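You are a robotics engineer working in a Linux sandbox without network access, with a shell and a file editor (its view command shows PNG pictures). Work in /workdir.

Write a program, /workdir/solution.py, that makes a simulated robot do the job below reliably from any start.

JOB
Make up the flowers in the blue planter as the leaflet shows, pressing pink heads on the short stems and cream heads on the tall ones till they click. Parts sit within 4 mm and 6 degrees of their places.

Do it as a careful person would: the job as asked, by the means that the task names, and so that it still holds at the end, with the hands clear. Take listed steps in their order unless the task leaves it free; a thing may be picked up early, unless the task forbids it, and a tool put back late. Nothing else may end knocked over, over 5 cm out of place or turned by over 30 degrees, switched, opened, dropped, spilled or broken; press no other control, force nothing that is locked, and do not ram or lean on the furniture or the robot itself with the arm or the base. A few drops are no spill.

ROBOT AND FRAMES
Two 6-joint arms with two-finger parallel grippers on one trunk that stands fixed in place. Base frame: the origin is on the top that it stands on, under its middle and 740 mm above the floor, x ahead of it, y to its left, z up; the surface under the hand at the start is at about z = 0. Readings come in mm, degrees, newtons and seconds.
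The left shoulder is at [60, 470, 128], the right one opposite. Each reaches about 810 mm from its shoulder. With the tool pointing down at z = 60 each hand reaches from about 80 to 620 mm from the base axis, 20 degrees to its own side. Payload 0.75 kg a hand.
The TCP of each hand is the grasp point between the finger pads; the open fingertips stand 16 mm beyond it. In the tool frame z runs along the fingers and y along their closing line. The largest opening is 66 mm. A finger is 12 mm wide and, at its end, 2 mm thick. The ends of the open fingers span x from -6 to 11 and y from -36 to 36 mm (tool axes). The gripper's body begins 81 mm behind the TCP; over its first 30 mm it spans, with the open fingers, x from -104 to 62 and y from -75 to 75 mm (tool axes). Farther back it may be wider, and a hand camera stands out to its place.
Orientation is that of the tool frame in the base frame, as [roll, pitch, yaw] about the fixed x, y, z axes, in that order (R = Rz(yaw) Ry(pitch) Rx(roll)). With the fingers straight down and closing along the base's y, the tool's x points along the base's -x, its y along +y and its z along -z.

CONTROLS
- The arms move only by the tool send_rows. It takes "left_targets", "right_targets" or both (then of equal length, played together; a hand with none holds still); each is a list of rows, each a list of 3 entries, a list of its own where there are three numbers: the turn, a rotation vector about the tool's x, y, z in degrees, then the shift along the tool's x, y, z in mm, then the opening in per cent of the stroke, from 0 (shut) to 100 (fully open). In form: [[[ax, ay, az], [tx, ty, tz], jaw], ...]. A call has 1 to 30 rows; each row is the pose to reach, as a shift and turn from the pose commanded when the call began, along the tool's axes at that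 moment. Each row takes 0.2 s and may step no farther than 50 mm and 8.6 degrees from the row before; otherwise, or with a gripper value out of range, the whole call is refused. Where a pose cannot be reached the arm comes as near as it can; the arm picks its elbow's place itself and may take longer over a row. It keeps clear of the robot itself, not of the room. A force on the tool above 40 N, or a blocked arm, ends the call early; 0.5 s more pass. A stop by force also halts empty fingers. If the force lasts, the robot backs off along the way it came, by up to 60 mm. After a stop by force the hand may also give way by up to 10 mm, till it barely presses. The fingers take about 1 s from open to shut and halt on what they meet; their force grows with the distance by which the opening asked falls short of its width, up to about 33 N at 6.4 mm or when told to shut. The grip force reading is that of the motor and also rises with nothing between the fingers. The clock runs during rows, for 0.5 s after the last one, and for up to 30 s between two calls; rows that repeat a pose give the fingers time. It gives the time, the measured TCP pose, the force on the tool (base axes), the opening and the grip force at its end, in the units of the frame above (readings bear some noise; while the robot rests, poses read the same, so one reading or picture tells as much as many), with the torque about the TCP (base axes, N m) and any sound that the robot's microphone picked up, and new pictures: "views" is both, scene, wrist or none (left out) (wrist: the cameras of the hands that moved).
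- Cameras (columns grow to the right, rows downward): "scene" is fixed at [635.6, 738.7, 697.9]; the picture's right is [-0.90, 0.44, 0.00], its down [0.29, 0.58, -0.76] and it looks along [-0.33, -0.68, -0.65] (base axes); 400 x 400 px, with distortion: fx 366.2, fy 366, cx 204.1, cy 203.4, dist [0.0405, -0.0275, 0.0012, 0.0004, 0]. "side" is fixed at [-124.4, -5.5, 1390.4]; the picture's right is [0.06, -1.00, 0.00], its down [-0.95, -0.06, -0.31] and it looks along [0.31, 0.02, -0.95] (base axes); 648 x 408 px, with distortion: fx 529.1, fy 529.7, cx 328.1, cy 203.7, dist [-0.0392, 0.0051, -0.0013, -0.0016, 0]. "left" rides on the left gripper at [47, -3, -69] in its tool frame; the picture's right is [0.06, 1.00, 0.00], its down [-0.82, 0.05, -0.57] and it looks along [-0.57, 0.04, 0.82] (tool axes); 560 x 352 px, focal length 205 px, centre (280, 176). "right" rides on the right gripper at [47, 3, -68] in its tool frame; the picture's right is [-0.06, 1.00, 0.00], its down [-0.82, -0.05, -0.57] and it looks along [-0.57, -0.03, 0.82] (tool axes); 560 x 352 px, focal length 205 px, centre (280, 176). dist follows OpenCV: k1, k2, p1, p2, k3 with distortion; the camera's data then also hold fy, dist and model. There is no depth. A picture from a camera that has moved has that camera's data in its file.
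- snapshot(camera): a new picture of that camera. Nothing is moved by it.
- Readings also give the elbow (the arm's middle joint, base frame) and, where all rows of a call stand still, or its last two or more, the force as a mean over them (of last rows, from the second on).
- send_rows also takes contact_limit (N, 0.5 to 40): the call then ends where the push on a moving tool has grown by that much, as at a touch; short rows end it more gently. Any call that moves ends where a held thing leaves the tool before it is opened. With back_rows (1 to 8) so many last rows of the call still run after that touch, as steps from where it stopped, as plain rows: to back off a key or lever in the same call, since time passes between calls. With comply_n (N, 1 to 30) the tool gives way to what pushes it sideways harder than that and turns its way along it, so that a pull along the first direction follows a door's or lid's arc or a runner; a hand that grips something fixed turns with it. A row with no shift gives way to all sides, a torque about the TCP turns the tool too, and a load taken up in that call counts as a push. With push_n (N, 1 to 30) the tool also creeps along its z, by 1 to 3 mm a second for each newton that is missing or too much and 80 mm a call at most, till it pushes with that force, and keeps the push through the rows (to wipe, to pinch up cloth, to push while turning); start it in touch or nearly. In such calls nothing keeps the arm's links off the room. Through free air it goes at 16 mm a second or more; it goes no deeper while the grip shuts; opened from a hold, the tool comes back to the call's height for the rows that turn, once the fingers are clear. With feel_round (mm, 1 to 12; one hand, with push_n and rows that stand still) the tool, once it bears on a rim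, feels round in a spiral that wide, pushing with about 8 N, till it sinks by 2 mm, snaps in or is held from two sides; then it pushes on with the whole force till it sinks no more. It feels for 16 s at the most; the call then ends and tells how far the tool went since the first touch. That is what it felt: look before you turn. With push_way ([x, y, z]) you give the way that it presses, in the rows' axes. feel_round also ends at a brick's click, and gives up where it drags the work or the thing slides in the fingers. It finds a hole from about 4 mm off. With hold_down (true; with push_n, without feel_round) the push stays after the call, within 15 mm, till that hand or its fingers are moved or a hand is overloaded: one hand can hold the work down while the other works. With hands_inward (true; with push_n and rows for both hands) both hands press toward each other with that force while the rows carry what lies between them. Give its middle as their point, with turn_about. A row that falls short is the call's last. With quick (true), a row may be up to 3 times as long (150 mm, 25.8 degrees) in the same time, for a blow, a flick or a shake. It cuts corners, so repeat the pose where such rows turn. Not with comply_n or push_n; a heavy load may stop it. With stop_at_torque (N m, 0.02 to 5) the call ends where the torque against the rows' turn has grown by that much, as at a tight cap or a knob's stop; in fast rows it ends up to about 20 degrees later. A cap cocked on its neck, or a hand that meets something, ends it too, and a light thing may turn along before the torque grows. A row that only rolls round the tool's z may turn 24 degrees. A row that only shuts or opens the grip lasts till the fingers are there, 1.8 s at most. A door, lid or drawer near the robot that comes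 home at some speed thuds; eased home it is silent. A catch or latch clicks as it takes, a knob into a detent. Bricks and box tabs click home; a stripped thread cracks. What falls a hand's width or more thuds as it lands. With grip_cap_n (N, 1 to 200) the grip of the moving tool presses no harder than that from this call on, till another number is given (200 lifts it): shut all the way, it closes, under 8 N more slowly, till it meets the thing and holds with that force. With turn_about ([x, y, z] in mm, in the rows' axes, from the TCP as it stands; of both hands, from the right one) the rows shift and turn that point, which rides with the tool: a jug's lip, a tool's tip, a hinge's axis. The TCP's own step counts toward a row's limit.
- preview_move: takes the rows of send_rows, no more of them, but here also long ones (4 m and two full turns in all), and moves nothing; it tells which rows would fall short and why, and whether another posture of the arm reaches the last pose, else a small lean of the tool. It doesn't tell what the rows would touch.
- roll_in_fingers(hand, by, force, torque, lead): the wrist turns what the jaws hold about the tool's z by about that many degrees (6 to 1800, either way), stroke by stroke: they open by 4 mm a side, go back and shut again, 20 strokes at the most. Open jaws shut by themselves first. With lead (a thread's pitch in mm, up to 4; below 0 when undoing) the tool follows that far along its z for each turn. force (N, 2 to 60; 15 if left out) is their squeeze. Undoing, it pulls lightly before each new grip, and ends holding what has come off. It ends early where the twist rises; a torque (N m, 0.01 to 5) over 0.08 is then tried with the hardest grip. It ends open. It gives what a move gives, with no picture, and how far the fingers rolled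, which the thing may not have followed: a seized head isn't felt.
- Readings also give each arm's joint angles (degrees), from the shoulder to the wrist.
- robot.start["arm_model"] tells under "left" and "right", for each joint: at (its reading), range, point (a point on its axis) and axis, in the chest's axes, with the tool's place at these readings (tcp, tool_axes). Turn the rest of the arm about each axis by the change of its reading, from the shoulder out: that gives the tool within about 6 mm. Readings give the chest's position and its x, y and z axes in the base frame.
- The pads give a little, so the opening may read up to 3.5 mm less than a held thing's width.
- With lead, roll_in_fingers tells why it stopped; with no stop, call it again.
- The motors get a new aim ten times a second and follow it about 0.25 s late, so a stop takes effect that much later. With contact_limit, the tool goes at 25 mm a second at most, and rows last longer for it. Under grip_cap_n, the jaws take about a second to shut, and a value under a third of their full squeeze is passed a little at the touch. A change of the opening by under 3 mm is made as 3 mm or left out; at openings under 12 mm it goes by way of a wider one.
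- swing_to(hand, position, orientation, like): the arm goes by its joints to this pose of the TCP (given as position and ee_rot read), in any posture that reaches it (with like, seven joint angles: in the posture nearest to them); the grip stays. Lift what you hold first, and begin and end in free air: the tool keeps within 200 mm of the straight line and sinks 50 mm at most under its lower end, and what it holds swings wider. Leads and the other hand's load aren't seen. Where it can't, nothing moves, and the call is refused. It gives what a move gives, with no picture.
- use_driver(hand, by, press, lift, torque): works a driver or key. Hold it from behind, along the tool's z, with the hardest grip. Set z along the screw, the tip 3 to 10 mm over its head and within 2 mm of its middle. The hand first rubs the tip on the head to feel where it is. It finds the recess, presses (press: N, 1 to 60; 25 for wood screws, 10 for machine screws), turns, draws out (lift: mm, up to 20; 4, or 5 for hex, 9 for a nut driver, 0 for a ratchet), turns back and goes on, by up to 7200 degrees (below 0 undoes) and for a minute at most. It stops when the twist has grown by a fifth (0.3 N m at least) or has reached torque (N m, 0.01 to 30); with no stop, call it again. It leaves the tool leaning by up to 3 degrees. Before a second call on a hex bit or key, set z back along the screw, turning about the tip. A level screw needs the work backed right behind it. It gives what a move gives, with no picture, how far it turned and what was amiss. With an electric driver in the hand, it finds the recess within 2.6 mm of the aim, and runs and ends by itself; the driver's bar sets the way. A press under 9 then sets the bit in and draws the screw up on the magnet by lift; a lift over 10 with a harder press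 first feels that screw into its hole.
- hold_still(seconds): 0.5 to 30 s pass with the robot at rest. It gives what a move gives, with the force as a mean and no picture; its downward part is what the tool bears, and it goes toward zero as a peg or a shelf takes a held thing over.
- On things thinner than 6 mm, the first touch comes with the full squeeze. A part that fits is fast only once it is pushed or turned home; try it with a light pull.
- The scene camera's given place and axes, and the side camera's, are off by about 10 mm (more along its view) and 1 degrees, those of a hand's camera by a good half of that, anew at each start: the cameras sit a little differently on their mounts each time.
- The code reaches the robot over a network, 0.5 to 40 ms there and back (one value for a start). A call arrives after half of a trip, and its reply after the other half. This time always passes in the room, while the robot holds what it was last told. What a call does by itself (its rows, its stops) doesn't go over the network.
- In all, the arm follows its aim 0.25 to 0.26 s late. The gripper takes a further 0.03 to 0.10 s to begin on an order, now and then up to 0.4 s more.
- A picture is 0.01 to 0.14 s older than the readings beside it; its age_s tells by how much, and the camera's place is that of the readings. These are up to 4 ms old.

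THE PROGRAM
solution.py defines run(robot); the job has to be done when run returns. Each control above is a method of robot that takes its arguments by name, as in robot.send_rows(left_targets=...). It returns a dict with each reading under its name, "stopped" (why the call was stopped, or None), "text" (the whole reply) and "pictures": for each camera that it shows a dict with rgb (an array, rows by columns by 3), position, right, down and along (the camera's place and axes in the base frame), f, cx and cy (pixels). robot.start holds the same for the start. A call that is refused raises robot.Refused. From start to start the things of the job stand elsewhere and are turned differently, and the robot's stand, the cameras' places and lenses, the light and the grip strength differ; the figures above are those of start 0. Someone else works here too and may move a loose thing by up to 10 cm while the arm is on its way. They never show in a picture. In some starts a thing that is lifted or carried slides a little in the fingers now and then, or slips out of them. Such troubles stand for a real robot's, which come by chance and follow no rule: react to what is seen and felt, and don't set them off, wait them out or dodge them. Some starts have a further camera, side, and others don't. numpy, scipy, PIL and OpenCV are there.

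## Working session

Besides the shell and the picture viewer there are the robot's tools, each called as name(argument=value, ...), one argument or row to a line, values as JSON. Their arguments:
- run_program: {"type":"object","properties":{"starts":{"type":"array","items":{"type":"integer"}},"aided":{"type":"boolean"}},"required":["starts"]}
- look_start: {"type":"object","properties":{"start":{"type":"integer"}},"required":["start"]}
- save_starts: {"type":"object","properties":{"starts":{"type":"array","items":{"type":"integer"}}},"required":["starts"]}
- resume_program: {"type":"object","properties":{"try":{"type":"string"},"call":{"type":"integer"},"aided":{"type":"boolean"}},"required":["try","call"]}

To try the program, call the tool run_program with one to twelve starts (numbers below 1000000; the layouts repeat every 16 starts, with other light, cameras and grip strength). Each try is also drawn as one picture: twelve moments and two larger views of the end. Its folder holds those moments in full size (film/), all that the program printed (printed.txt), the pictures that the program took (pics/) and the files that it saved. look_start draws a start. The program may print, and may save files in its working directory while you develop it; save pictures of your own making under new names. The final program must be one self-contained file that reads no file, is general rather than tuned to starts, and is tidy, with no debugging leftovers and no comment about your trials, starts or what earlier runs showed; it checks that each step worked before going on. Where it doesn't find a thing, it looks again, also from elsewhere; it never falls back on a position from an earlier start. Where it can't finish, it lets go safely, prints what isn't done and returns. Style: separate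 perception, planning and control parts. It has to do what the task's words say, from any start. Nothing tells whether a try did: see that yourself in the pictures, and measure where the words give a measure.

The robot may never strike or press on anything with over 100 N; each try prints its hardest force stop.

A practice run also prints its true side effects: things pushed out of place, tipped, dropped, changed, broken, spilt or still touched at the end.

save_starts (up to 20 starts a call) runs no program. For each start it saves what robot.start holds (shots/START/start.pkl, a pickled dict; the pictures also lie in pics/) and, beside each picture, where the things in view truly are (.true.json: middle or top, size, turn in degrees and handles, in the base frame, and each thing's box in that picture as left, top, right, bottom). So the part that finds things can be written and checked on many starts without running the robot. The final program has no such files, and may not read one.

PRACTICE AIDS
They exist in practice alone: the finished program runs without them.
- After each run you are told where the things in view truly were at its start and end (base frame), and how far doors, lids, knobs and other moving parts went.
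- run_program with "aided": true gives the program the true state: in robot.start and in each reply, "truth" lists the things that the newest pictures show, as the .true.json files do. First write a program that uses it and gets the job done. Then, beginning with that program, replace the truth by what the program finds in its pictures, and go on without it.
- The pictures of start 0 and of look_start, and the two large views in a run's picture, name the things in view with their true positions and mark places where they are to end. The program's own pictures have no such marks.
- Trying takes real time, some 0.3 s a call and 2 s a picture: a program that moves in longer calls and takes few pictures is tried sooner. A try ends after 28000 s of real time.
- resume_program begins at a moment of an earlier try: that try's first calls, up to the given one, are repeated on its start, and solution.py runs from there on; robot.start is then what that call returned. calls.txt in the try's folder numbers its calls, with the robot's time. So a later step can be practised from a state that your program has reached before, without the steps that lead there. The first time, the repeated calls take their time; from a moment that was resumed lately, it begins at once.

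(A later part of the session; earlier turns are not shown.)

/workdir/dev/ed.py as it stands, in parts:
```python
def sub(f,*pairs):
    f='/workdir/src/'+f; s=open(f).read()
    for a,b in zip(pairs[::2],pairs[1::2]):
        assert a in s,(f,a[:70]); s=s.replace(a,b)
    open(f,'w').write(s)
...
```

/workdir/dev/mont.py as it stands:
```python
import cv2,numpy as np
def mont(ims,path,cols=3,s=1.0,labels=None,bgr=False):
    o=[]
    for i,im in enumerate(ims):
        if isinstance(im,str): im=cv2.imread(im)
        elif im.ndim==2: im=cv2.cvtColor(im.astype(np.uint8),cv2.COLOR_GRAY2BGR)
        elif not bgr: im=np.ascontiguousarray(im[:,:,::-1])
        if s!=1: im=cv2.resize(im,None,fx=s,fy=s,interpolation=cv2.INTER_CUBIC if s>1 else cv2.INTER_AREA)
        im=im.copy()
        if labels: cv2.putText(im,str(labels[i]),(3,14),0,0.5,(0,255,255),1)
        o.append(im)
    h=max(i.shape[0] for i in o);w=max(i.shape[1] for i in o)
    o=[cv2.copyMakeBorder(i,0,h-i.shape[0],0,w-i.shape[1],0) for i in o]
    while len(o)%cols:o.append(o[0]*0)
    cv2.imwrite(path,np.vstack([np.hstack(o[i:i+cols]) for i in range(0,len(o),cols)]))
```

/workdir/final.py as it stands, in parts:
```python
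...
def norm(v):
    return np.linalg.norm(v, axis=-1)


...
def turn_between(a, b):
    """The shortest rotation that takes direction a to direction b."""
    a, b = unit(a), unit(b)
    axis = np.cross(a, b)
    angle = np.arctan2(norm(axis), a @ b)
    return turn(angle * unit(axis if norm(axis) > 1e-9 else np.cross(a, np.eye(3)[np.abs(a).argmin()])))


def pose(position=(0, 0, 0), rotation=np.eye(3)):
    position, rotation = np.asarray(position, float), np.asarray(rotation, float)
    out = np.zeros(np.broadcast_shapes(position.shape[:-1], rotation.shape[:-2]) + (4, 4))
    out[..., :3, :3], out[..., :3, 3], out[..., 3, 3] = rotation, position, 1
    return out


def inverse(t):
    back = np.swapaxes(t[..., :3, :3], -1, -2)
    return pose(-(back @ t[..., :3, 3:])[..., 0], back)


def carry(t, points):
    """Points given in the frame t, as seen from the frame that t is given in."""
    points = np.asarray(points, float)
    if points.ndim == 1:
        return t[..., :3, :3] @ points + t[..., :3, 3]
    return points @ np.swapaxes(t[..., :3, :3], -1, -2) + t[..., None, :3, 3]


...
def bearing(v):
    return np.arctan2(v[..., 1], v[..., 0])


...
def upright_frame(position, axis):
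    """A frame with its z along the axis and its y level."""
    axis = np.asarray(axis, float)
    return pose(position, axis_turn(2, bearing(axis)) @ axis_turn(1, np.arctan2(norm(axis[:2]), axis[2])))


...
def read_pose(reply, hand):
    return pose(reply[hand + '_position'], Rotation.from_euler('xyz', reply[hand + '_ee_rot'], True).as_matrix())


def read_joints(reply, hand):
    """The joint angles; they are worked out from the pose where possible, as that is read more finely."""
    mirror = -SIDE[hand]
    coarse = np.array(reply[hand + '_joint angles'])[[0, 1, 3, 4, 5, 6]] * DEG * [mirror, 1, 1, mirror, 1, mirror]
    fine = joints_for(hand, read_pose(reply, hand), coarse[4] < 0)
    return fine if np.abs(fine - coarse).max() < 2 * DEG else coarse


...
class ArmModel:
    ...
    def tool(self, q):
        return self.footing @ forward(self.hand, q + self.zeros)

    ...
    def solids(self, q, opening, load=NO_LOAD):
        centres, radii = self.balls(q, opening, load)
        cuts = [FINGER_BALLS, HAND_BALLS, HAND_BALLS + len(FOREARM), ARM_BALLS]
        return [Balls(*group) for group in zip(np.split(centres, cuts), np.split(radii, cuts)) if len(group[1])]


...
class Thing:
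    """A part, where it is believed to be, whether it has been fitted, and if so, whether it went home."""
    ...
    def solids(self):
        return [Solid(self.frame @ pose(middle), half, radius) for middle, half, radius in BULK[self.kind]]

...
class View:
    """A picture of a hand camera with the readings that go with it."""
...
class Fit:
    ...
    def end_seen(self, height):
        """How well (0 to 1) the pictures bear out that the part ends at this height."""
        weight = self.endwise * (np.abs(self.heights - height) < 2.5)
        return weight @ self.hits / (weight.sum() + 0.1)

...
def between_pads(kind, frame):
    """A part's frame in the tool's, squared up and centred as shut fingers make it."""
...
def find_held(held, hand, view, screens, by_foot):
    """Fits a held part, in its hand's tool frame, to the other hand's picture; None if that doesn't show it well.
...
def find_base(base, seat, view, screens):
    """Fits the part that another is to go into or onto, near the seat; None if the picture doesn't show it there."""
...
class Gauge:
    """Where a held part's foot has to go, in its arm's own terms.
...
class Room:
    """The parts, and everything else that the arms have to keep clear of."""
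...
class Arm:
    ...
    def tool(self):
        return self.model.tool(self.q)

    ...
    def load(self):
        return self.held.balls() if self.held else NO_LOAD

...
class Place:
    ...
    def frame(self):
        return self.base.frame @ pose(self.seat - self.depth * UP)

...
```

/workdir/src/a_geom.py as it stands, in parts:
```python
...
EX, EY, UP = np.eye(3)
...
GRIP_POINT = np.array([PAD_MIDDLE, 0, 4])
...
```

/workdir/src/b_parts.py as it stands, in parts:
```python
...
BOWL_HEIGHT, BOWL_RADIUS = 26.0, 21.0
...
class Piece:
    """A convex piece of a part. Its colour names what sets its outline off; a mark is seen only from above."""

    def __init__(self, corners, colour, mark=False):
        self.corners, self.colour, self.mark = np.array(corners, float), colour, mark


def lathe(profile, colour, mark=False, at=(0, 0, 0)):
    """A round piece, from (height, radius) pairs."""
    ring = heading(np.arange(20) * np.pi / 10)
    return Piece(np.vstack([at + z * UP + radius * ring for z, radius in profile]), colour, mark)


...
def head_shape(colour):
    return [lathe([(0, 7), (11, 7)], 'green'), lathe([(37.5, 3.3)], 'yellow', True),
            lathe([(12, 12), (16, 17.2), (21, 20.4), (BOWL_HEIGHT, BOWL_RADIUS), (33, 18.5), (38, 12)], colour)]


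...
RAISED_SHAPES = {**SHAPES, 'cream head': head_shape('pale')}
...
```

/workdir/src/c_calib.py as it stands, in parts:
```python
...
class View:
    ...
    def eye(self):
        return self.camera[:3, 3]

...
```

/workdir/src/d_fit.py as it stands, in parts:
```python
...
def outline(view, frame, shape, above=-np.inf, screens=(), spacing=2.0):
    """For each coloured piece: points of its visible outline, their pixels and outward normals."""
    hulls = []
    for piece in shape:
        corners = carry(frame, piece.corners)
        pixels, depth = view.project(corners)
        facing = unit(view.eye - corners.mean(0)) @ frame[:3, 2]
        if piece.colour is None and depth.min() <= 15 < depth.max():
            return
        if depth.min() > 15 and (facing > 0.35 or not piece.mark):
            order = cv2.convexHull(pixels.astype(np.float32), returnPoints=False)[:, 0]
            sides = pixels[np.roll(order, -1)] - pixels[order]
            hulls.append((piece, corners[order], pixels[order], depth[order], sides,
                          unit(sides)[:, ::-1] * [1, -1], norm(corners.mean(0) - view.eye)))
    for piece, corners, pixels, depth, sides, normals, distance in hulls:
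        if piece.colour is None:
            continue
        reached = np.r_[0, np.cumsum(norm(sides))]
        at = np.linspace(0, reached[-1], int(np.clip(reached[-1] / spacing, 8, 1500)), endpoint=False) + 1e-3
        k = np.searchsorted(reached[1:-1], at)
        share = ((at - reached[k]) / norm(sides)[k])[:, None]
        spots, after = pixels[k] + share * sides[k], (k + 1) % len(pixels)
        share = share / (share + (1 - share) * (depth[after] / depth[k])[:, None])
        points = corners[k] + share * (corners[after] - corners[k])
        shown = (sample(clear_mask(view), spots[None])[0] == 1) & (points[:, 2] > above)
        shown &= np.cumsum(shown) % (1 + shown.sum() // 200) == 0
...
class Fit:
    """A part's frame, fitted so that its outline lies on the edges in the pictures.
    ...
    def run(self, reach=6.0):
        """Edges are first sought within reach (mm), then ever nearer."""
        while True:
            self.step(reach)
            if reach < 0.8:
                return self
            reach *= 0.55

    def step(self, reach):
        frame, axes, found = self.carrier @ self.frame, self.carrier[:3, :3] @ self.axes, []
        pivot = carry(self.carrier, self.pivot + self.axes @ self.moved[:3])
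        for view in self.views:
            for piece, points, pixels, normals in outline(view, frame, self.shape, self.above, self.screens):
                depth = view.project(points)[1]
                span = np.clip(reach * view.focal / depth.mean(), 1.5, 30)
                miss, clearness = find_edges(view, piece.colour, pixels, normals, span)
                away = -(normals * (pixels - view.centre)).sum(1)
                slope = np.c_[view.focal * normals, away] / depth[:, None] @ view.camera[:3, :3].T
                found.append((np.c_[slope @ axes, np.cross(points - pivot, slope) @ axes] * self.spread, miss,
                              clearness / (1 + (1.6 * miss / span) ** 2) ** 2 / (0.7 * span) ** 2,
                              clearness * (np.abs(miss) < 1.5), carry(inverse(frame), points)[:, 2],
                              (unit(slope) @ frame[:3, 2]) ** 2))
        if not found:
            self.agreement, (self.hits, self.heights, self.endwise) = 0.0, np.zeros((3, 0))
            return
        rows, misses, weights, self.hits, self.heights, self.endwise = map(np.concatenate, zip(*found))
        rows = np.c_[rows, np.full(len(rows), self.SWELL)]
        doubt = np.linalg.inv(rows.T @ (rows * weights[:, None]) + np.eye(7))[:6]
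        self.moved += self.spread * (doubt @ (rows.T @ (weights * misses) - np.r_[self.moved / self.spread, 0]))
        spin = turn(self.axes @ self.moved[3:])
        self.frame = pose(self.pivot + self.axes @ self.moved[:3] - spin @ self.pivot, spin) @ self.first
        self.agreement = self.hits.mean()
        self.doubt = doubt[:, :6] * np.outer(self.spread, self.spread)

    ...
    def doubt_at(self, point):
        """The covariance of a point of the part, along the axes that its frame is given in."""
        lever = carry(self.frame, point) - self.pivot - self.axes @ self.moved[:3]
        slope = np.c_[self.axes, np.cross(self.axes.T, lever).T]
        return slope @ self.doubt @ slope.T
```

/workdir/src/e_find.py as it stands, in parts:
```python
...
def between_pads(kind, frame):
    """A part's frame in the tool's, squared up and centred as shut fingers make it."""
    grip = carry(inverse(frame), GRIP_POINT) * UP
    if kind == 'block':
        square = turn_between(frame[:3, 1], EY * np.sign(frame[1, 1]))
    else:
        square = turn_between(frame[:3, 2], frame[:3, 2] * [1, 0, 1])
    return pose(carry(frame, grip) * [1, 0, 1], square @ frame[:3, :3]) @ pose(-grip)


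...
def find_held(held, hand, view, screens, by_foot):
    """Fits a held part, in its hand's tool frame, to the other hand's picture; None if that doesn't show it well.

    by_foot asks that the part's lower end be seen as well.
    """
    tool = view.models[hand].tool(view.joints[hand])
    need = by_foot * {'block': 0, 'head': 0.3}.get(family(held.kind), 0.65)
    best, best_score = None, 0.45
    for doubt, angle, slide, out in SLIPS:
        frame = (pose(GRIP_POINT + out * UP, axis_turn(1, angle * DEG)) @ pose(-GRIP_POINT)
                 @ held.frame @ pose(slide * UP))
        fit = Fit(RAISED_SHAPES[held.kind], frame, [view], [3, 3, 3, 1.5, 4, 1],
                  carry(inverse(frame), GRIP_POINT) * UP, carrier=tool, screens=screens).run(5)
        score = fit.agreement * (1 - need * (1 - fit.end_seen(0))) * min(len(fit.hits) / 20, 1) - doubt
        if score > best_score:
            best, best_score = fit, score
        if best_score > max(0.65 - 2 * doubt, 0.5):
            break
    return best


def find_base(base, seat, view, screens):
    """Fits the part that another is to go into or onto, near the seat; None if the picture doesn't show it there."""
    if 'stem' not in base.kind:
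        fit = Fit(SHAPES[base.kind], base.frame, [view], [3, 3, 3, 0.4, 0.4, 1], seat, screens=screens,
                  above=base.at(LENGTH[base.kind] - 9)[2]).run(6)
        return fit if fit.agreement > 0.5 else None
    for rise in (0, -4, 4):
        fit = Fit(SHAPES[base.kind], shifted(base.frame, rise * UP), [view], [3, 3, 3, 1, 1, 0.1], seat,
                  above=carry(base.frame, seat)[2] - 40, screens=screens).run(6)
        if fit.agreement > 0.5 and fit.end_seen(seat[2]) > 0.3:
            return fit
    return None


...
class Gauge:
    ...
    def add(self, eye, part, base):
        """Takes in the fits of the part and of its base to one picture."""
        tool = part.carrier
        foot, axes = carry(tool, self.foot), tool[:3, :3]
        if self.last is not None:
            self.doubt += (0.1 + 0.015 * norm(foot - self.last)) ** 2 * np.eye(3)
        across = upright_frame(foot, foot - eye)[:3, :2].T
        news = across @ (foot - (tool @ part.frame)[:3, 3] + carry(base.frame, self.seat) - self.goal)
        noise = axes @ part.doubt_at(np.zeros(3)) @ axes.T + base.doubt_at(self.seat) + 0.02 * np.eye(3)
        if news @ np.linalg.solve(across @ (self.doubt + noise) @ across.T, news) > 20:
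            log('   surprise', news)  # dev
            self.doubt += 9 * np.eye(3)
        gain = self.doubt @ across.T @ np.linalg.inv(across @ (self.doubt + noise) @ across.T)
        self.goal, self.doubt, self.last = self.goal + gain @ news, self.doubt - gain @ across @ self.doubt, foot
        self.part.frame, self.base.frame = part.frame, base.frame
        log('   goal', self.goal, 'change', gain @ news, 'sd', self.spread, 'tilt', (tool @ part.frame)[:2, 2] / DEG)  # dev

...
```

```bash
cd /workdir/dev; cat ed.py; cat > t38.py <<'E'
"""replays the gauge on head episodes; prints the level residuals of each picture against the fused goal"""
import sys,os,pickle
sys.path.insert(0,os.environ.get('SRC','/workdir/src'))
from k_job import *
np.set_printoptions(linewidth=200,suppress=True,precision=1)
eps=pickle.load(open('/tmp/head_eps.pkl','rb')); tot=[]; ends=[]; held=None
for e in eps:
    kind=e['step'][1]; h=e['hand']; M=e['models']
    held=held if e['chain'] and held else Thing(kind,between_pads(kind,e['held']))
    base=Thing(*e['stem']); seat=LENGTH[base.kind]*UP; g=Gauge(held,base,seat); out=[]; obs=[]
    for c,rep in zip(e['calls'],e['reps']):
        v=View(M,OTHER[h],rep); q=read_joints(rep,h); tool=M[h].tool(q)
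        screens=Room.TRUNK+[s for k,f in e['others'] for s in Thing(k,f).solids()]+M[h].solids(q,rep[h+'_width'])
        part=find_held(g.part,h,v,screens+g.base.solids(),True)
        b=find_base(g.base,seat,v,screens+Thing(kind,tool@(part or g.part).frame).solids())
        if not (part and b): out.append(f'{c}:--{"p"*(not part)}{"b"*(not b)}'); continue
        ends.append(b.end_seen(seat[2]))
        foot=carry(tool,g.foot); A=upright_frame(foot,foot-v.eye)[:3,:2].T
        z=foot-(tool@part.frame)[:3,3]+carry(b.frame,seat); g.add(v.eye,part,b); held.frame=between_pads(kind,part.frame)
        obs.append((c,A,z,(tool@part.frame)[:2,2]/DEG,part.agreement,g.goal.copy(),g.spread))
    if len(obs)<3: continue
    for c,A,z,tilt,ag,goal,sd in obs:
        r=A@(z-g.goal); out.append(f'{c}:{np.degrees(bearing(A[1])):.0f}° h{r[1]:.1f} v{r[0]:.1f} t{norm(tilt):.0f}'); tot.append(r)
    print(e['run'][2:],e['ok'],' | '.join(out),'=>',g.goal,round(g.spread,2))
tot=np.array(tot); print('rms v,h',np.sqrt((tot**2).mean(0)).round(3).tolist(),'ends',np.sort(ends)[:14].round(2).tolist())
E
SRC=/workdir/bak/src_0324 OMP_NUM_THREADS=1 python t38.py > /tmp/old38.txt; ls ../bak; cut -c1-230 /tmp/old38.txt | grep -v True; tail -1 /tmp/old38.txt
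```

```text
def sub(f,*pairs):
    f='/workdir/src/'+f; s=open(f).read()
    for a,b in zip(pairs[::2],pairs[1::2]):
        assert a in s,(f,a[:70]); s=s.replace(a,b)
    open(f,'w').write(s)
def cut(f,a,b,new=''):
    f='/workdir/src/'+f; s=open(f).read(); i=s.index(a); j=s.index(b,i) if b else len(s)
    open(f,'w').write(s[:i]+new+s[j:])
src_0208
src_0255
src_0324
9_start2 False 662:-136° h0.2 v-0.8 t2 | 665:-135° h0.1 v-0.1 t2 | 668:150° h0.5 v-0.1 t3 | 672:150° h0.7 v0.2 t1 | 683:150° h-0.7 v0.1 t1 => [154.8  46.  142.2] 0.47
9_start12 False 1089:-29° h2.2 v-0.3 t7 | 1092:-30° h1.2 v-1.1 t6 | 1094:30° h-1.5 v1.5 t7 | 1097:-74° h-0.1 v0.6 t8 | 1102:-76° h-0.1 v-0.2 t0 | 1115:-76° h-0.1 v0.0 t1 => [ 206.5 -132.2  187.9] 0.59
9_start12 False 1121:-29° h0.9 v-2.4 t6 | 1124:-30° h0.1 v-0.1 t1 | 1126:29° h0.1 v-0.6 t2 | 1133:30° h-0.0 v2.3 t3 | 1141:30° h-0.1 v1.1 t4 => [ 204.8 -135.7  185.6] 0.58
9_start12 False 1147:-30° h0.2 v0.1 t6 | 1150:-30° h0.2 v-0.7 t1 | 1153:30° h-0.2 v-0.6 t3 | 1156:-74° h1.1 v0.1 t5 | 1161:-75° h-0.1 v0.1 t3 | 1175:-74° h-0.4 v0.3 t3 => [ 205.  -134.9  187.7] 0.6
9_start12 False 1204:--b | 1183:-29° h-0.3 v-2.1 t1 | 1186:-30° h0.3 v-0.2 t1 | 1188:29° h-0.2 v-0.7 t2 | 1192:29° h0.0 v3.5 t1 => [ 207.4 -137.8  186.9] 0.59
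9_start12 False 1204:--b | 1183:-29° h-0.3 v-2.1 t1 | 1186:-30° h0.3 v-0.2 t1 | 1188:29° h-0.2 v-0.7 t2 | 1192:29° h0.0 v3.5 t1 => [ 207.4 -137.8  186.9] 0.59Traceback (most recent call last):
  File "/workdir/dev/t38.py", line 12, in <module>
    v=View(M,OTHER[h],rep); q=read_joints(rep,h); tool=M[h].tool(q)
  File "/workdir/bak/src_0324/c_calib.py", line 11, in __init__
    picture = reply['pictures'][hand]
              ~~~~~~~~~~~~~~~~~^^^^^^
KeyError: 'right'
```

```bash
cd /workdir/dev; sed -i "s/^for e in eps:/for e in [e for e in eps if not (e['run']=='029_start12' and e['calls'][0]>1205) and e['ok'] is not None]:/" t38.py; sed -i "s/v=View(M,OTHER\[h\],rep)/v=View(M,OTHER[h],rep) if OTHER[h] in rep['pictures'] else None\n        if v is None: continue\n        pass/" t38.py
python - <<'E'
from ed import *
sub('b_parts.py','''    """A convex piece of a part. Its colour names what sets its outline off; a mark is seen only from above."""

    def __init__(self, corners, colour, mark=False):
        self.corners, self.colour, self.mark = np.array(corners, float), colour, mark


def lathe(profile, colour, mark=False, at=(0, 0, 0)):''','''    """A convex piece of a part. Its colour names what sets its outline off; a mark is seen only from above.

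    The true outline may be off by the roughness.
    """

    def __init__(self, corners, colour, mark=False, roughness=0.0):
        self.corners, self.colour, self.mark, self.roughness = np.array(corners, float), colour, mark, roughness


def lathe(profile, colour, mark=False, at=(0, 0, 0), roughness=0.0):''',
"for z, radius in profile]), colour, mark)","for z, radius in profile]), colour, mark, roughness)",
'''    return [lathe([(0, 7), (11, 7)], 'green'), lathe([(37.5, 3.3)], 'yellow', True),
            lathe([(12, 12), (16, 17.2), (21, 20.4), (BOWL_HEIGHT, BOWL_RADIUS), (33, 18.5), (38, 12)], colour)]''',
'''    bowl = [(12, 12), (16, 17.2), (21, 20.4), (BOWL_HEIGHT, BOWL_RADIUS), (33, 18.5), (38, 12)]
    return [lathe([(0, 7), (11, 7)], 'green'), lathe([(37.5, 3.3)], 'yellow', True), lathe(bowl, colour, roughness=2.5)]''')
sub('d_fit.py','''        if piece.colour is None and depth.min() <= 15 < depth.max():
            return
        if depth.min() > 15 and (facing > 0.35 or not piece.mark):''','''        if piece.colour is None:
            corners, pixels, depth = corners[depth > 15], pixels[depth > 15], depth[depth > 15]
        if len(depth) > 2 and depth.min() > 15 and (facing > 0.35 or not piece.mark):''',
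'''                away = -(normals''','''                noise = np.hypot(0.7 * span, piece.roughness * view.focal / depth)
                away = -(normals''',"** 2 / (0.7 * span) ** 2,","** 2 / noise ** 2,")
sub('e_find.py','''    else:
        square = turn_between(frame[:3, 2], frame[:3, 2] * [1, 0, 1])
''','''    else:
        square = turn_between(frame[:3, 2], frame[:3, 2] * [1, 'head' in kind, 1])
''','''squared up and centred as shut fingers make it."""''','''as shut fingers make it: centred and, unless it is round, squared up."""''',
'''    best, best_score = None, 0.45
''','''    spread = [3, 3, 3] + ([5, 5, 5] if 'head' in held.kind else [1.5, 4, 1])
    best, best_score = None, 0.45
''','''        fit = Fit(RAISED_SHAPES[held.kind], frame, [view], [3, 3, 3, 1.5, 4, 1],
                  carry(inverse(frame), GRIP_POINT) * UP, carrier=tool, screens=screens).run(5)''',
'''        fit = Fit(RAISED_SHAPES[held.kind], frame, [view], spread, carry(inverse(frame), GRIP_POINT) * UP,
                  carrier=tool, screens=screens).run(5)''',
"fit.end_seen(seat[2]) > 0.3:","fit.end_seen(seat[2]) > 0.6:",
"base.doubt_at(self.seat) + 0.02 * np.eye(3)","base.doubt_at(self.seat)\n        noise = across @ noise @ across.T + np.diag([0.6, 0.15]) ** 2",
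"across @ (self.doubt + noise) @ across.T","across @ self.doubt @ across.T + noise")
E
(SRC=/workdir/bak/src_0324 OMP_NUM_THREADS=1 python t38.py > /tmp/old38.txt &  OMP_NUM_THREADS=1 python t38.py > /tmp/new38.txt; wait); cut -c1-230 /tmp/old38.txt | grep -v True; echo; cut -c1-230 /tmp/new38.txt
```

```text
9_start2 False 662:-136° h0.2 v-0.8 t2 | 665:-135° h0.1 v-0.1 t2 | 668:150° h0.5 v-0.1 t3 | 672:150° h0.7 v0.2 t1 | 683:150° h-0.7 v0.1 t1 => [154.8  46.  142.2] 0.47
9_start12 False 1089:-29° h2.2 v-0.3 t7 | 1092:-30° h1.2 v-1.1 t6 | 1094:30° h-1.5 v1.5 t7 | 1097:-74° h-0.1 v0.6 t8 | 1102:-76° h-0.1 v-0.2 t0 | 1115:-76° h-0.1 v0.0 t1 => [ 206.5 -132.2  187.9] 0.59
9_start12 False 1121:-29° h0.9 v-2.4 t6 | 1124:-30° h0.1 v-0.1 t1 | 1126:29° h0.1 v-0.6 t2 | 1133:30° h-0.0 v2.3 t3 | 1141:30° h-0.1 v1.1 t4 => [ 204.8 -135.7  185.6] 0.58
9_start12 False 1147:-30° h0.2 v0.1 t6 | 1150:-30° h0.2 v-0.7 t1 | 1153:30° h-0.2 v-0.6 t3 | 1156:-74° h1.1 v0.1 t5 | 1161:-75° h-0.1 v0.1 t3 | 1175:-74° h-0.4 v0.3 t3 => [ 205.  -134.9  187.7] 0.6
9_start12 False 1204:--b | 1183:-29° h-0.3 v-2.1 t1 | 1186:-30° h0.3 v-0.2 t1 | 1188:29° h-0.2 v-0.7 t2 | 1192:29° h0.0 v3.5 t1 => [ 207.4 -137.8  186.9] 0.59
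8_start9 False 893:166° h0.2 v-0.7 t4 | 896:-134° h0.3 v-0.2 t13 | 903:-134° h-0.2 v0.9 t13 => [349.2 149.2 186.7] 0.6
rms v,h [0.738, 0.335] ends [0.37, 0.41, 0.42, 0.42, 0.43, 0.44, 0.45, 0.47, 0.54, 0.62, 0.67, 0.92, 0.92, 0.93]

9_start2 True 613:-151° h0.2 v-0.6 t2 | 616:-150° h-0.0 v0.0 t3 | 619:-106° h-0.1 v-0.1 t2 | 624:-106° h0.0 v0.2 t2 => [149.4 118.  141.7] 0.58
9_start2 False 662:-136° h0.0 v0.3 t8 | 665:-135° h0.1 v-0.4 t7 | 668:150° h0.6 v-0.2 t3 | 672:150° h0.5 v0.3 t1 | 683:150° h-0.7 v0.2 t1 => [154.8  46.1 142.1] 0.48
9_start2 True 691:-137° h0.2 v0.2 t3 | 694:-134° h-0.0 v-0.4 t1 | 697:150° h-0.0 v-0.1 t5 | 705:150° h0.0 v0.6 t1 => [152.2  47.7 140.2] 0.43
9_start2 True 740:-136° h0.0 v1.3 t8 | 743:-135° h0.0 v-0.8 t6 | 745:151° h0.2 v-0.2 t1 | 752:150° h-0.2 v0.6 t1 => [158.7 -24.4 142.7] 0.41
9_start2 True 957:-165° h0.1 v-0.7 t4 | 960:-166° h-0.0 v-0.3 t4 | 963:-105° h-0.1 v0.2 t1 | 970:-105° h0.0 v0.2 t1 => [180.6 151.1 188.6] 0.49
9_start2 True 1018:--b | 1005:-151° h0.1 v-0.3 t2 | 1008:-149° h0.0 v0.0 t4 | 1010:151° h-0.0 v-0.0 t3 => [184.   79.7 191.6] 0.55
9_start2 True 1049:-165° h0.0 v-0.3 t6 | 1052:-166° h-0.0 v0.0 t4 | 1055:-106° h0.1 v0.0 t1 | 1061:-104° h-0.0 v0.1 t1 => [189.3  11.  188.2] 0.49
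9_start2 True 1098:-15° h0.2 v-0.2 t1 | 1101:-15° h-0.1 v-0.6 t1 | 1104:-75° h-0.2 v0.3 t5 | 1111:-75° h0.1 v0.1 t10 => [192.2 -54.9 190.9] 0.57
9_start12 True 534:-150° h0.0 v0.3 t3 | 537:-150° h-0.0 v-0.5 t10 | 540:136° h0.3 v0.3 t5 | 544:136° h-0.2 v0.5 t1 => [172.5  38.5 141.5] 0.49
9_start12 True 581:-45° h-0.1 v0.5 t7 | 584:-45° h0.0 v-0.4 t5 | 587:44° h-0.3 v-0.2 t4 | 593:45° h0.2 v0.4 t3 => [173.7 -31.2 142.6] 0.46
9_start12 True 885:-165° h0.3 v0.4 t9 | 888:-165° h-0.0 v-0.8 t1 | 891:-105° h0.3 v0.3 t6 | 897:-105° h-0.2 v0.2 t1 => [204.8  71.  191.9] 0.47
9_start12 True 941:-165° h0.2 v0.2 t4 | 944:-166° h-0.0 v-0.8 t2 | 947:-106° h0.2 v0.2 t2 | 952:-105° h-0.1 v0.4 t2 => [206.8   1.3 190.4] 0.52
9_start12 True 995:-165° h0.3 v-0.5 t2 | 998:-165° h-0.1 v-0.2 t4 | 1001:106° h-0.1 v0.3 t1 | 1006:105° h0.1 v0.1 t1 => [206.2 -68.7 188. ] 0.46
9_start12 False 1089:-29° h0.5 v-0.6 t8 | 1092:-30° h0.1 v-0.4 t8 | 1094:30° h-0.3 v1.2 t8 | 1097:-74° h0.1 v0.3 t9 | 1102:-76° h-0.1 v-0.2 t3 | 1115:-76° h0.0 v0.0 t2 => [ 204.7 -132.4  187.7] 0.6
9_start12 False 1133:--b | 1121:-29° h0.1 v-1.4 t9 | 1124:-29° h0.0 v0.2 t6 | 1126:30° h-0.1 v0.3 t6 | 1141:31° h0.1 v0.7 t5 => [ 207.3 -134.7  186.7] 0.63
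9_start12 False 1147:-29° h-1.0 v-1.0 t7 | 1150:-30° h0.0 v-0.2 t7 | 1153:29° h0.1 v0.1 t8 | 1156:-73° h-0.2 v-0.2 t8 | 1161:-74° h0.0 v0.2 t5 | 1175:-73° h0.1 v0.3 t4 => [ 205.4 -137.1  187.6] 0.56
9_start12 False 1192:--b | 1204:--b | 1183:-29° h-0.3 v-0.9 t6 | 1186:-30° h0.1 v0.3 t5 | 1188:30° h-0.0 v0.2 t5 => [ 207.4 -135.1  187.8] 0.74
8_start0 True 422:-165° h0.1 v-0.7 t1 | 425:-105° h0.0 v0.5 t1 | 430:-105° h-0.0 v0.2 t2 => [201.7 102.5 140.3] 0.57
8_start0 True 468:-164° h0.0 v-0.2 t3 | 471:135° h0.2 v0.1 t3 | 478:134° h-0.1 v0.1 t2 => [197.6  32.8 141.5] 0.54
8_start0 True 720:-163° h0.0 v-0.2 t1 | 722:136° h0.0 v-0.2 t1 | 727:135° h-0.0 v0.4 t1 => [233.5 136.3 188.9] 0.52
8_start0 True 767:-164° h0.0 v0.0 t0 | 769:136° h0.1 v0.2 t1 | 774:135° h-0.1 v-0.2 t1 => [230.1  66.6 188.4] 0.57
8_start0 True 812:--b | 815:-120° h0.5 v-0.3 t4 | 821:-119° h-0.1 v-0.3 t2 | 835:-134° h-0.1 v0.3 t2 | 838:135° h-0.1 v0.5 t0 | 843:135° h0.1 v-0.1 t3 => [227.5  -4.3 187.5] 0.4
8_start0 True 893:-164° h0.0 v-0.2 t2 | 896:107° h0.0 v0.0 t0 | 902:106° h-0.0 v0.3 t4 => [224.4 -73.1 185.8] 0.5
8_start6 True 566:-179° h-0.0 v-0.3 t2 | 569:120° h0.0 v0.2 t1 | 577:121° h-0.0 v0.0 t2 => [199.  -23.6 142.6] 0.58
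8_start6 True 619:-165° h-0.0 v0.1 t2 | 622:135° h0.0 v-0.7 t2 | 627:135° h-0.0 v0.5 t0 => [207.9  45.1 142.9] 0.6
8_start6 True 668:-165° h0.1 v-0.7 t2 | 670:-106° h0.1 v0.4 t2 | 675:-106° h-0.1 v0.4 t1 => [216.4 116.8 140.9] 0.7
8_start6 True 857:-180° h-0.0 v-0.4 t1 | 860:105° h-0.0 v0.4 t1 | 866:105° h0.0 v0.0 t1 => [161.7 -55.5 188. ] 0.49
8_start6 True 914:-164° h0.0 v-0.5 t4 | 916:-105° h0.0 v0.1 t4 | 920:-105° h-0.0 v0.4 t2 => [171.   14.1 188.8] 0.62
8_start6 True 964:-165° h0.0 v-0.4 t5 | 966:-107° h0.0 v0.2 t5 | 972:-106° h-0.0 v0.2 t2 => [180.5  85.1 188.1] 0.6
8_start9 True 514:-166° h-0.0 v-0.1 t3 | 517:121° h-0.1 v0.1 t3 | 521:121° h0.1 v0.0 t3 => [320.4 185.2 142.4] 0.46
8_start9 True 610:-165° h-0.0 v-0.2 t2 | 612:121° h-0.1 v-0.0 t1 | 618:122° h0.0 v0.3 t1 => [315.6  46.9 139.3] 0.49
8_start9 True 845:150° h-0.0 v-0.1 t4 | 848:-150° h-0.0 v0.3 t4 | 853:-150° h0.0 v-0.1 t4 => [353.4 218.  189.8] 0.59
8_start9 True 924:180° h-0.0 v-0.8 t3 | 926:120° h-0.0 v0.1 t4 | 932:120° h0.0 v0.7 t3 => [351.6 149.7 187.3] 0.62
rms v,h [0.424, 0.184] ends [0.62, 0.67, 0.88, 0.92, 0.93, 0.93, 0.93, 0.93, 0.93, 0.93, 0.94, 0.94, 0.94, 0.94]
```

```bash
cd /workdir/dev; python - <<'E'
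from ed import *
sub('e_find.py','''    spread = [3, 3, 3] + ([5, 5, 5] if 'head' in held.kind else [1.5, 4, 1])
''','''    spread, axes = [3, 3, 3, 1.5, 4, 1], np.eye(3)
    if 'head' in held.kind:
        # A bowl may sit askew in any way, but a picture only tells its turn about the line of sight.
        spread, axes = [3, 3, 3, 1.5, 1.5, 7], turn_between(UP, carry(inverse(tool), view.eye) - held.middle)
''','''carry(inverse(frame), GRIP_POINT) * UP,
                  carrier=tool, screens''','''carry(inverse(frame), GRIP_POINT) * UP, axes, tool,
                  screens''')
E
OMP_NUM_THREADS=1 python t38.py > /tmp/new38.txt; cut -c1-230 /tmp/new38.txt | sed 's/ v-*[0-9.]*//g'; cat t33.py | head -30
```

```text
9_start2 True 613:-151° h0.2 t0 | 616:-150° h-0.0 t1 | 619:-106° h-0.1 t1 | 624:-106° h0.0 t2 => [149.4 118.  141.7] 0.57
9_start2 False 662:-136° h0.2 t5 | 665:-135° h0.0 t4 | 668:150° h0.4 t1 | 672:150° h0.6 t4 | 683:150° h-0.6 t3 => [154.8  45.8 141.8] 0.49
9_start2 True 691:-137° h0.3 t5 | 694:-134° h-0.1 t8 | 697:150° h-0.1 t7 | 705:150° h0.1 t2 => [151.9  47.9 140.1] 0.44
9_start2 True 740:-136° h-0.4 t6 | 743:-135° h0.1 t5 | 745:151° h0.2 t2 | 752:150° h-0.2 t0 => [158.8 -24.3 142.7] 0.41
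9_start2 True 957:-165° h-0.1 t7 | 960:-166° h0.0 t5 | 963:-105° h0.1 t2 | 970:-105° h-0.1 t3 => [180.7 150.9 188.4] 0.51
9_start2 True 1018:--b | 1005:-151° h0.1 t1 | 1008:-149° h0.0 t3 | 1010:151° h-0.0 t2 => [184.   79.6 191.6] 0.56
9_start2 True 1049:-165° h0.1 t1 | 1052:-166° h0.0 t3 | 1055:-106° h0.1 t2 | 1061:-104° h-0.1 t2 => [189.3  11.  188.2] 0.5
9_start2 True 1098:-15° h0.1 t1 | 1101:-15° h-0.1 t1 | 1104:-75° h-0.2 t3 | 1111:-75° h0.2 t3 => [192.2 -54.7 191.2] 0.58
9_start12 True 534:-150° h-0.0 t1 | 537:-150° h-0.0 t2 | 540:136° h0.1 t1 | 544:136° h-0.1 t1 => [172.6  38.3 141.7] 0.49
9_start12 True 581:-45° h-0.2 t2 | 584:-45° h0.1 t1 | 587:44° h-0.2 t2 | 593:45° h0.1 t1 => [173.8 -31.  142.5] 0.48
9_start12 True 885:-165° h0.3 t9 | 888:-165° h-0.0 t2 | 891:-105° h0.3 t6 | 897:-105° h-0.2 t2 => [204.7  71.  192.2] 0.47
9_start12 True 941:-165° h0.2 t8 | 944:-166° h-0.0 t8 | 947:-106° h0.1 t3 | 952:-105° h-0.0 t3 => [206.7   1.4 190.6] 0.51
9_start12 True 995:-165° h0.4 t0 | 998:-165° h-0.1 t1 | 1001:106° h-0.2 t1 | 1006:105° h0.1 t0 => [206.2 -68.7 187.9] 0.47
9_start12 False 1089:-29° h0.2 t8 | 1092:-30° h0.0 t8 | 1094:30° h-0.0 t8 | 1097:-74° h-0.0 t9 | 1102:-76° h-0.1 t3 | 1115:-76° h0.1 t2 => [ 204.8 -132.3  187.6] 0.56
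9_start12 False 1133:--b | 1121:-29° h0.1 t10 | 1124:-29° h0.0 t9 | 1126:30° h-0.1 t7 | 1141:31° h0.0 t5 => [ 207.2 -134.3  186.9] 0.61
9_start12 False 1147:-29° h-1.0 t8 | 1150:-30° h-0.1 t10 | 1153:29° h0.3 t9 | 1156:-73° h-0.2 t9 | 1161:-74° h0.0 t5 | 1175:-73° h0.2 t3 => [ 205.3 -137.3  187.6] 0.56
9_start12 False 1192:--b | 1204:--b | 1183:-30° h-0.3 t7 | 1186:-31° h0.1 t7 | 1188:30° h-0.0 t5 => [ 206.5 -134.6  187.6] 0.74
8_start0 True 422:-165° h0.1 t1 | 425:-105° h0.0 t1 | 430:-105° h-0.0 t2 => [201.7 102.5 140.3] 0.57
8_start0 True 468:-164° h0.0 t3 | 471:135° h0.2 t3 | 478:134° h-0.1 t2 => [197.6  32.8 141.5] 0.54
8_start0 True 720:-163° h-0.0 t1 | 722:136° h0.0 t1 | 727:135° h-0.0 t2 => [233.5 136.3 188.8] 0.52
8_start0 True 767:-164° h0.0 t0 | 769:136° h0.1 t1 | 774:135° h-0.1 t0 => [230.1  66.6 188.4] 0.57
8_start0 True 812:--b | 815:-120° h0.5 t4 | 821:-119° h-0.2 t4 | 835:-134° h-0.0 t3 | 838:135° h-0.1 t1 | 843:135° h0.1 t3 => [227.6  -4.3 187.4] 0.39
8_start0 True 893:-164° h0.0 t2 | 896:107° h0.1 t2 | 902:106° h-0.0 t4 => [224.4 -73.  185.8] 0.5
8_start6 True 566:-179° h0.0 t2 | 569:120° h0.1 t2 | 577:121° h-0.1 t2 => [198.9 -23.5 142.7] 0.57
8_start6 True 619:-165° h-0.0 t2 | 622:135° h-0.0 t3 | 627:135° h0.0 t1 => [207.9  45.  142.8] 0.62
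8_start6 True 668:-165° h0.1 t2 | 670:-106° h0.1 t2 | 675:-106° h-0.1 t1 => [216.5 116.8 140.9] 0.7
8_start6 True 857:-180° h-0.0 t1 | 860:105° h0.0 t1 | 866:105° h-0.0 t1 => [161.7 -55.4 188.1] 0.49
8_start6 True 914:-164° h0.0 t4 | 916:-105° h0.0 t4 | 920:-105° h-0.0 t3 => [170.9  14.1 188.7] 0.64
8_start6 True 964:-165° h0.0 t5 | 966:-107° h0.0 t6 | 972:-106° h-0.0 t3 => [180.5  85.1 188. ] 0.59
8_start9 True 514:-166° h-0.0 t3 | 517:121° h-0.1 t3 | 521:121° h0.1 t2 => [320.4 185.3 142.4] 0.45
8_start9 True 610:-165° h-0.0 t2 | 612:121° h-0.1 t2 | 618:122° h0.1 t1 => [315.6  46.9 139.2] 0.49
8_start9 True 845:150° h-0.0 t4 | 848:-150° h-0.0 t5 | 853:-150° h0.0 t4 => [353.4 217.9 189.8] 0.59
8_start9 True 924:180° h-0.1 t3 | 926:120° h0.0 t4 | 932:120° h-0.0 t3 => [351.9 149.5 187.2] 0.61
rms,h [0.499, 0.18] ends [0.62, 0.67, 0.88, 0.92, 0.93, 0.93, 0.93, 0.93, 0.93, 0.93, 0.94, 0.94, 0.94, 0.94]
"""find_held on the collected cases, also with made-up slips"""
from tools import *
C=pickle.load(open('/tmp/held_cases.pkl','rb'))
rng=np.random.default_rng(0)
if __name__=='__main__':
  stat={}
  for k,c in enumerate(C):
    out=[]
    for j,v in enumerate(c['views'][1:]+c['later'][:1]):
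        v.cache={}
        scr=v.models[c['hand']].solids(v.joints[c['hand']],v.openings[c['hand']]); t=time.process_time()
        f=find_held(Thing(c['kind'],c['frame']),c['hand'],v,scr,True)
        if f is None: out.append(f'NONE {time.process_time()-t:.1f}s'); continue
        d=pose_gap(f.frame,c['frame'])[0]; a=np.arccos(np.clip(f.frame[:3,2]@c['frame'][:3,2],-1,1))/DEG
        out.append(f"{f.agreement:.2f}/{f.end_seen(0):.2f} n{len(f.hits)} d{d:.1f} a{a:.0f}")
        if j==0 and len(sys.argv)>1:
            ang,sl=rng.uniform(-30,30)*(rng.random()<.5),rng.uniform(-15,15)
            wrong=pose(GRIP_POINT,axis_turn(1,ang*DEG))@pose(-GRIP_POINT)@c['frame']@pose(sl*UP)
            g=find_held(Thing(c['kind'],wrong),c['hand'],v,scr,True)
            if g is None: r='none'
            else:
                tool=g.carrier; e=norm(v.project((tool@g.frame)[:3,3])[0]-v.project((tool@f.frame)[:3,3])[0]); r='ok' if e<2 else 'WRONG'
            out.append(f'[slip {ang:.0f},{sl:.0f}: {r}]'); stat[r]=stat.get(r,0)+1
    print(k,c['kind'],' | '.join(out),flush=True)
  print(stat)
```

```bash
cd /workdir/dev; python - <<'E'
s=open('t38.py').read()
s=s.replace("        obs.append((c,A,z,(tool@part.frame)[:2,2]/DEG,","""        tt=[a for a in rep.get('truth') or [] if 'pink' in a['name'] and norm(np.array(a['centre'])-(tool@part.frame@pose(20*UP))[:3,3])<12]
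        if tt and 'pink' in kind: TT.append((norm((tool@part.frame)[:2,2])/DEG,tt[0]['tilt']))
        obs.append((c,A,z,(tool@part.frame)[:2,2]/DEG,""").replace("tot=[];","tot=[]; TT=[];")+"print(' '.join(f'{a:.0f}/{b}' for a,b in TT)); print('tilt err',np.sqrt(np.mean(np.diff(TT,axis=1)**2)))\n"
open('t38.py','w').write(s)
E
(SRC=/workdir/bak/src_0324 OMP_NUM_THREADS=1 python t38.py > /tmp/old38.txt &  OMP_NUM_THREADS=1 python t38.py > /tmp/new38.txt; wait); tail -3 /tmp/old38.txt /tmp/new38.txt 2>/dev/null || (tail -n 3 /tmp/old38.txt; tail -n 3 /tmp/new38.txt)
```

```text
rms v,h [0.738, 0.335] ends [0.37, 0.41, 0.42, 0.42, 0.43, 0.44, 0.45, 0.47, 0.54, 0.62, 0.67, 0.92, 0.92, 0.93]
2/0 1/1 1/1 1/2 2/2 2/2 3/2 1/3 1/2 2/4 2/7 4/7 0/3 1/1 1/0 1/0 1/2 2/0 2/2 1/2 1/1 2/1 1/2 3/1 1/1 2/0 4/0 5/1 5/3 3/3 3/2 4/3 1/3 0/1 3/2 1/2 2/2 2/2 2/3 0/2 4/1 2/1 0/0 3/3 3/3 2/2 2/2 3/1 3/1 3/1 2/2 1/1
tilt err 1.6256197750028751
rms v,h [0.499, 0.18] ends [0.62, 0.67, 0.88, 0.92, 0.93, 0.93, 0.93, 0.93, 0.93, 0.93, 0.94, 0.94, 0.94, 0.94]
0/0 1/1 1/1 2/2 5/2 4/2 1/2 4/3 3/2 5/4 8/7 7/7 2/3 6/1 5/0 2/0 0/2 1/0 2/2 1/2 1/1 2/1 1/2 2/1 1/1 1/0 1/0 2/1 3/3 3/3 2/2 4/3 2/3 2/2 2/2 2/2 2/2 3/3 1/2 2/1 2/1 1/0 3/3 3/3 2/2 2/2 2/1 2/1 2/2 1/1
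tilt err 1.387318316174706
```

```bash
cd /workdir/dev; cat > t39.py <<'E'
"""what the slack calls did, and how the creeps to the peg went"""
from tools import *
for run in sys.argv[1:]:
    L=[l.split(None,2) for l in open(f'/workdir/runs/{run}/out.txt') if l[0].isdigit()]; R={}
    with open(f'/workdir/runs/{run}/log.pkl','rb') as f:
        while True:
            try: c,n,k,d=pickle.load(f)
            except EOFError: break
            if 'left_position' in d: R[c]=(n,k,{h:(read_pose(d,h)[:3,3],read_joints(d,h)) for h in SIDE})
    out=[]
    for a,b in zip(L,L[1:]):
        c=int(b[0])
        if b[1]=='creep' and a[1]!='creep' and c in R and R[c][0]=='send_rows':
            h=[x for x in SIDE if x+'_targets' in R[c][1]][0]
            if len(R[c][1][h+'_targets'])==1 and int(a[0])<c:
                p=max(x for x in R if x<c); out.append((c,a[1],R[c][2][h][0]-R[p][2][h][0],(R[c][2][h][1]-R[p][2][h][1])[1:3]/DEG))
    for o in out: print(run,*o)
E
python t39.py 029_start2 029_start12 | cut -c1-120 | awk '{print}' | head -70
```

```text
029_start2 86 confirm [-0.3  0.3 -3.1] [ 0.4  -0.13]
029_start2 105 goal [ 0.1 -0.5 -0.2] [ 0.09 -0.1 ]
029_start2 201 goal [ 0.   0.1 -3.1] [0.55 0.  ]
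029_start2 298 goal [-0.2 -0.3 -0.2] [-0.15  0.13]
029_start2 400 goal [-0.3 -0.2  0.1] [-0.01 -0.01]
029_start2 455 goal [-0.5  1.3 -2.1] [-0.08  0.3 ]
029_start2 537 goal [ 0.5  0.  -0.1] [-0.05  0.13]
029_start2 578 goal [-0.1 -0.1 -0.2] [-0.01  0.05]
029_start2 621 goal [ 0.5  0.1 -1. ] [ 0.16 -0.01]
029_start2 670 goal [-0.3  0.8 -2.2] [ 0.28 -0.04]
029_start2 673 goal [-0.1 -0.1 -0.6] [-0.02  0.16]
029_start2 699 goal [-0.3  0.3 -0.2] [-0.12  0.23]
029_start2 747 goal [ 0.1 -0.3 -0.1] [0.   0.03]
029_start2 753 goal [-0.2  0.3 -1.9] [ 0.21 -0.  ]
029_start2 795 goal [-0.3 -0.8 -1.5] [-0.08  0.33]
029_start2 808 feeling [ 0.  -0.4  0.3] [-0.01 -0.09]
029_start2 844 goal [ 0.2 -0.1 -0.2] [ 0.04 -0.06]
029_start2 923 goal [0.2 0.  0. ] [ 0.01 -0.  ]
029_start2 965 goal [-0.1  0.2 -0.6] [ 0.11 -0.  ]
029_start2 1012 goal [-0.7 -0.4 -0.2] [ 0.09 -0.08]
029_start2 1106 goal [-1.1  0.  -0.7] [-0.12  0.32]
029_start12 156 goal [-0.4 -0.2 -1.5] [0.04 0.24]
029_start12 249 goal [-2.  -1.4 -2. ] [1.52 0.51]
029_start12 292 goal [-0.2  0.1  0.2] [-0.15  0.13]
029_start12 335 goal [0.4 1.7 0.5] [0.52 0.71]
029_start12 378 goal [ 0.3 -0.9 -2.4] [0.5  0.68]
029_start12 419 goal [0.7 0.8 0.5] [0.   0.01]
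029_start12 459 goal [ 1.1 -0.3 -0.1] [ 0.05 -0.08]
029_start12 499 goal [ 0.4  0.1 -1.9] [0.11 0.25]
029_start12 542 goal [-0.8  1.2 -2. ] [0.17 0.05]
029_start12 545 goal [-0.3 -0.7  0.2] [ 0.05 -0.09]
029_start12 589 goal [ 0.5  0.  -0.2] [ 0.09 -0.11]
029_start12 729 goal [ 0.4 -0.3 -2.3] [ 0.23 -0.05]
029_start12 770 goal [-0.9 -0.4 -1.1] [-0.05  0.24]
029_start12 814 goal [ 0.3 -0.1 -0.6] [-0.13  0.36]
029_start12 839 confirm [-0.6  0.8 -1.9] [0.24 0.06]
029_start12 852 goal [-0.6 -0.9 -1.6] [0.03 0.22]
029_start12 1103 goal [-0.9 -0.4 -2. ] [-0.01  0.38]
029_start12 1128 goal [ 0.  -0.3 -0.2] [ 0.06 -0.07]
029_start12 1134 goal [-0.7 -0.5 -2.5] [0.05 0.39]
029_start12 1157 goal [-1.4 -1.8 -0.4] [-2.94  3.94]
029_start12 1162 goal [ 0.3 -1.  -2.4] [-0.    0.44]
029_start12 1190 goal [-0.4 -0.7 -2.7] [-0.06  0.57]
029_start12 1193 goal [-1.2 -1.3 -1.9] [-0.09  0.43]
029_start12 1276 off [-1.9  0.1 -1.6] [0.05 0.26]
029_start12 1395 confirm [-0.6 -1.5 -3.4] [-0.04  0.73]
029_start12 1409 goal [-0.5 -0.2 -1.6] [0.06 0.18]
```

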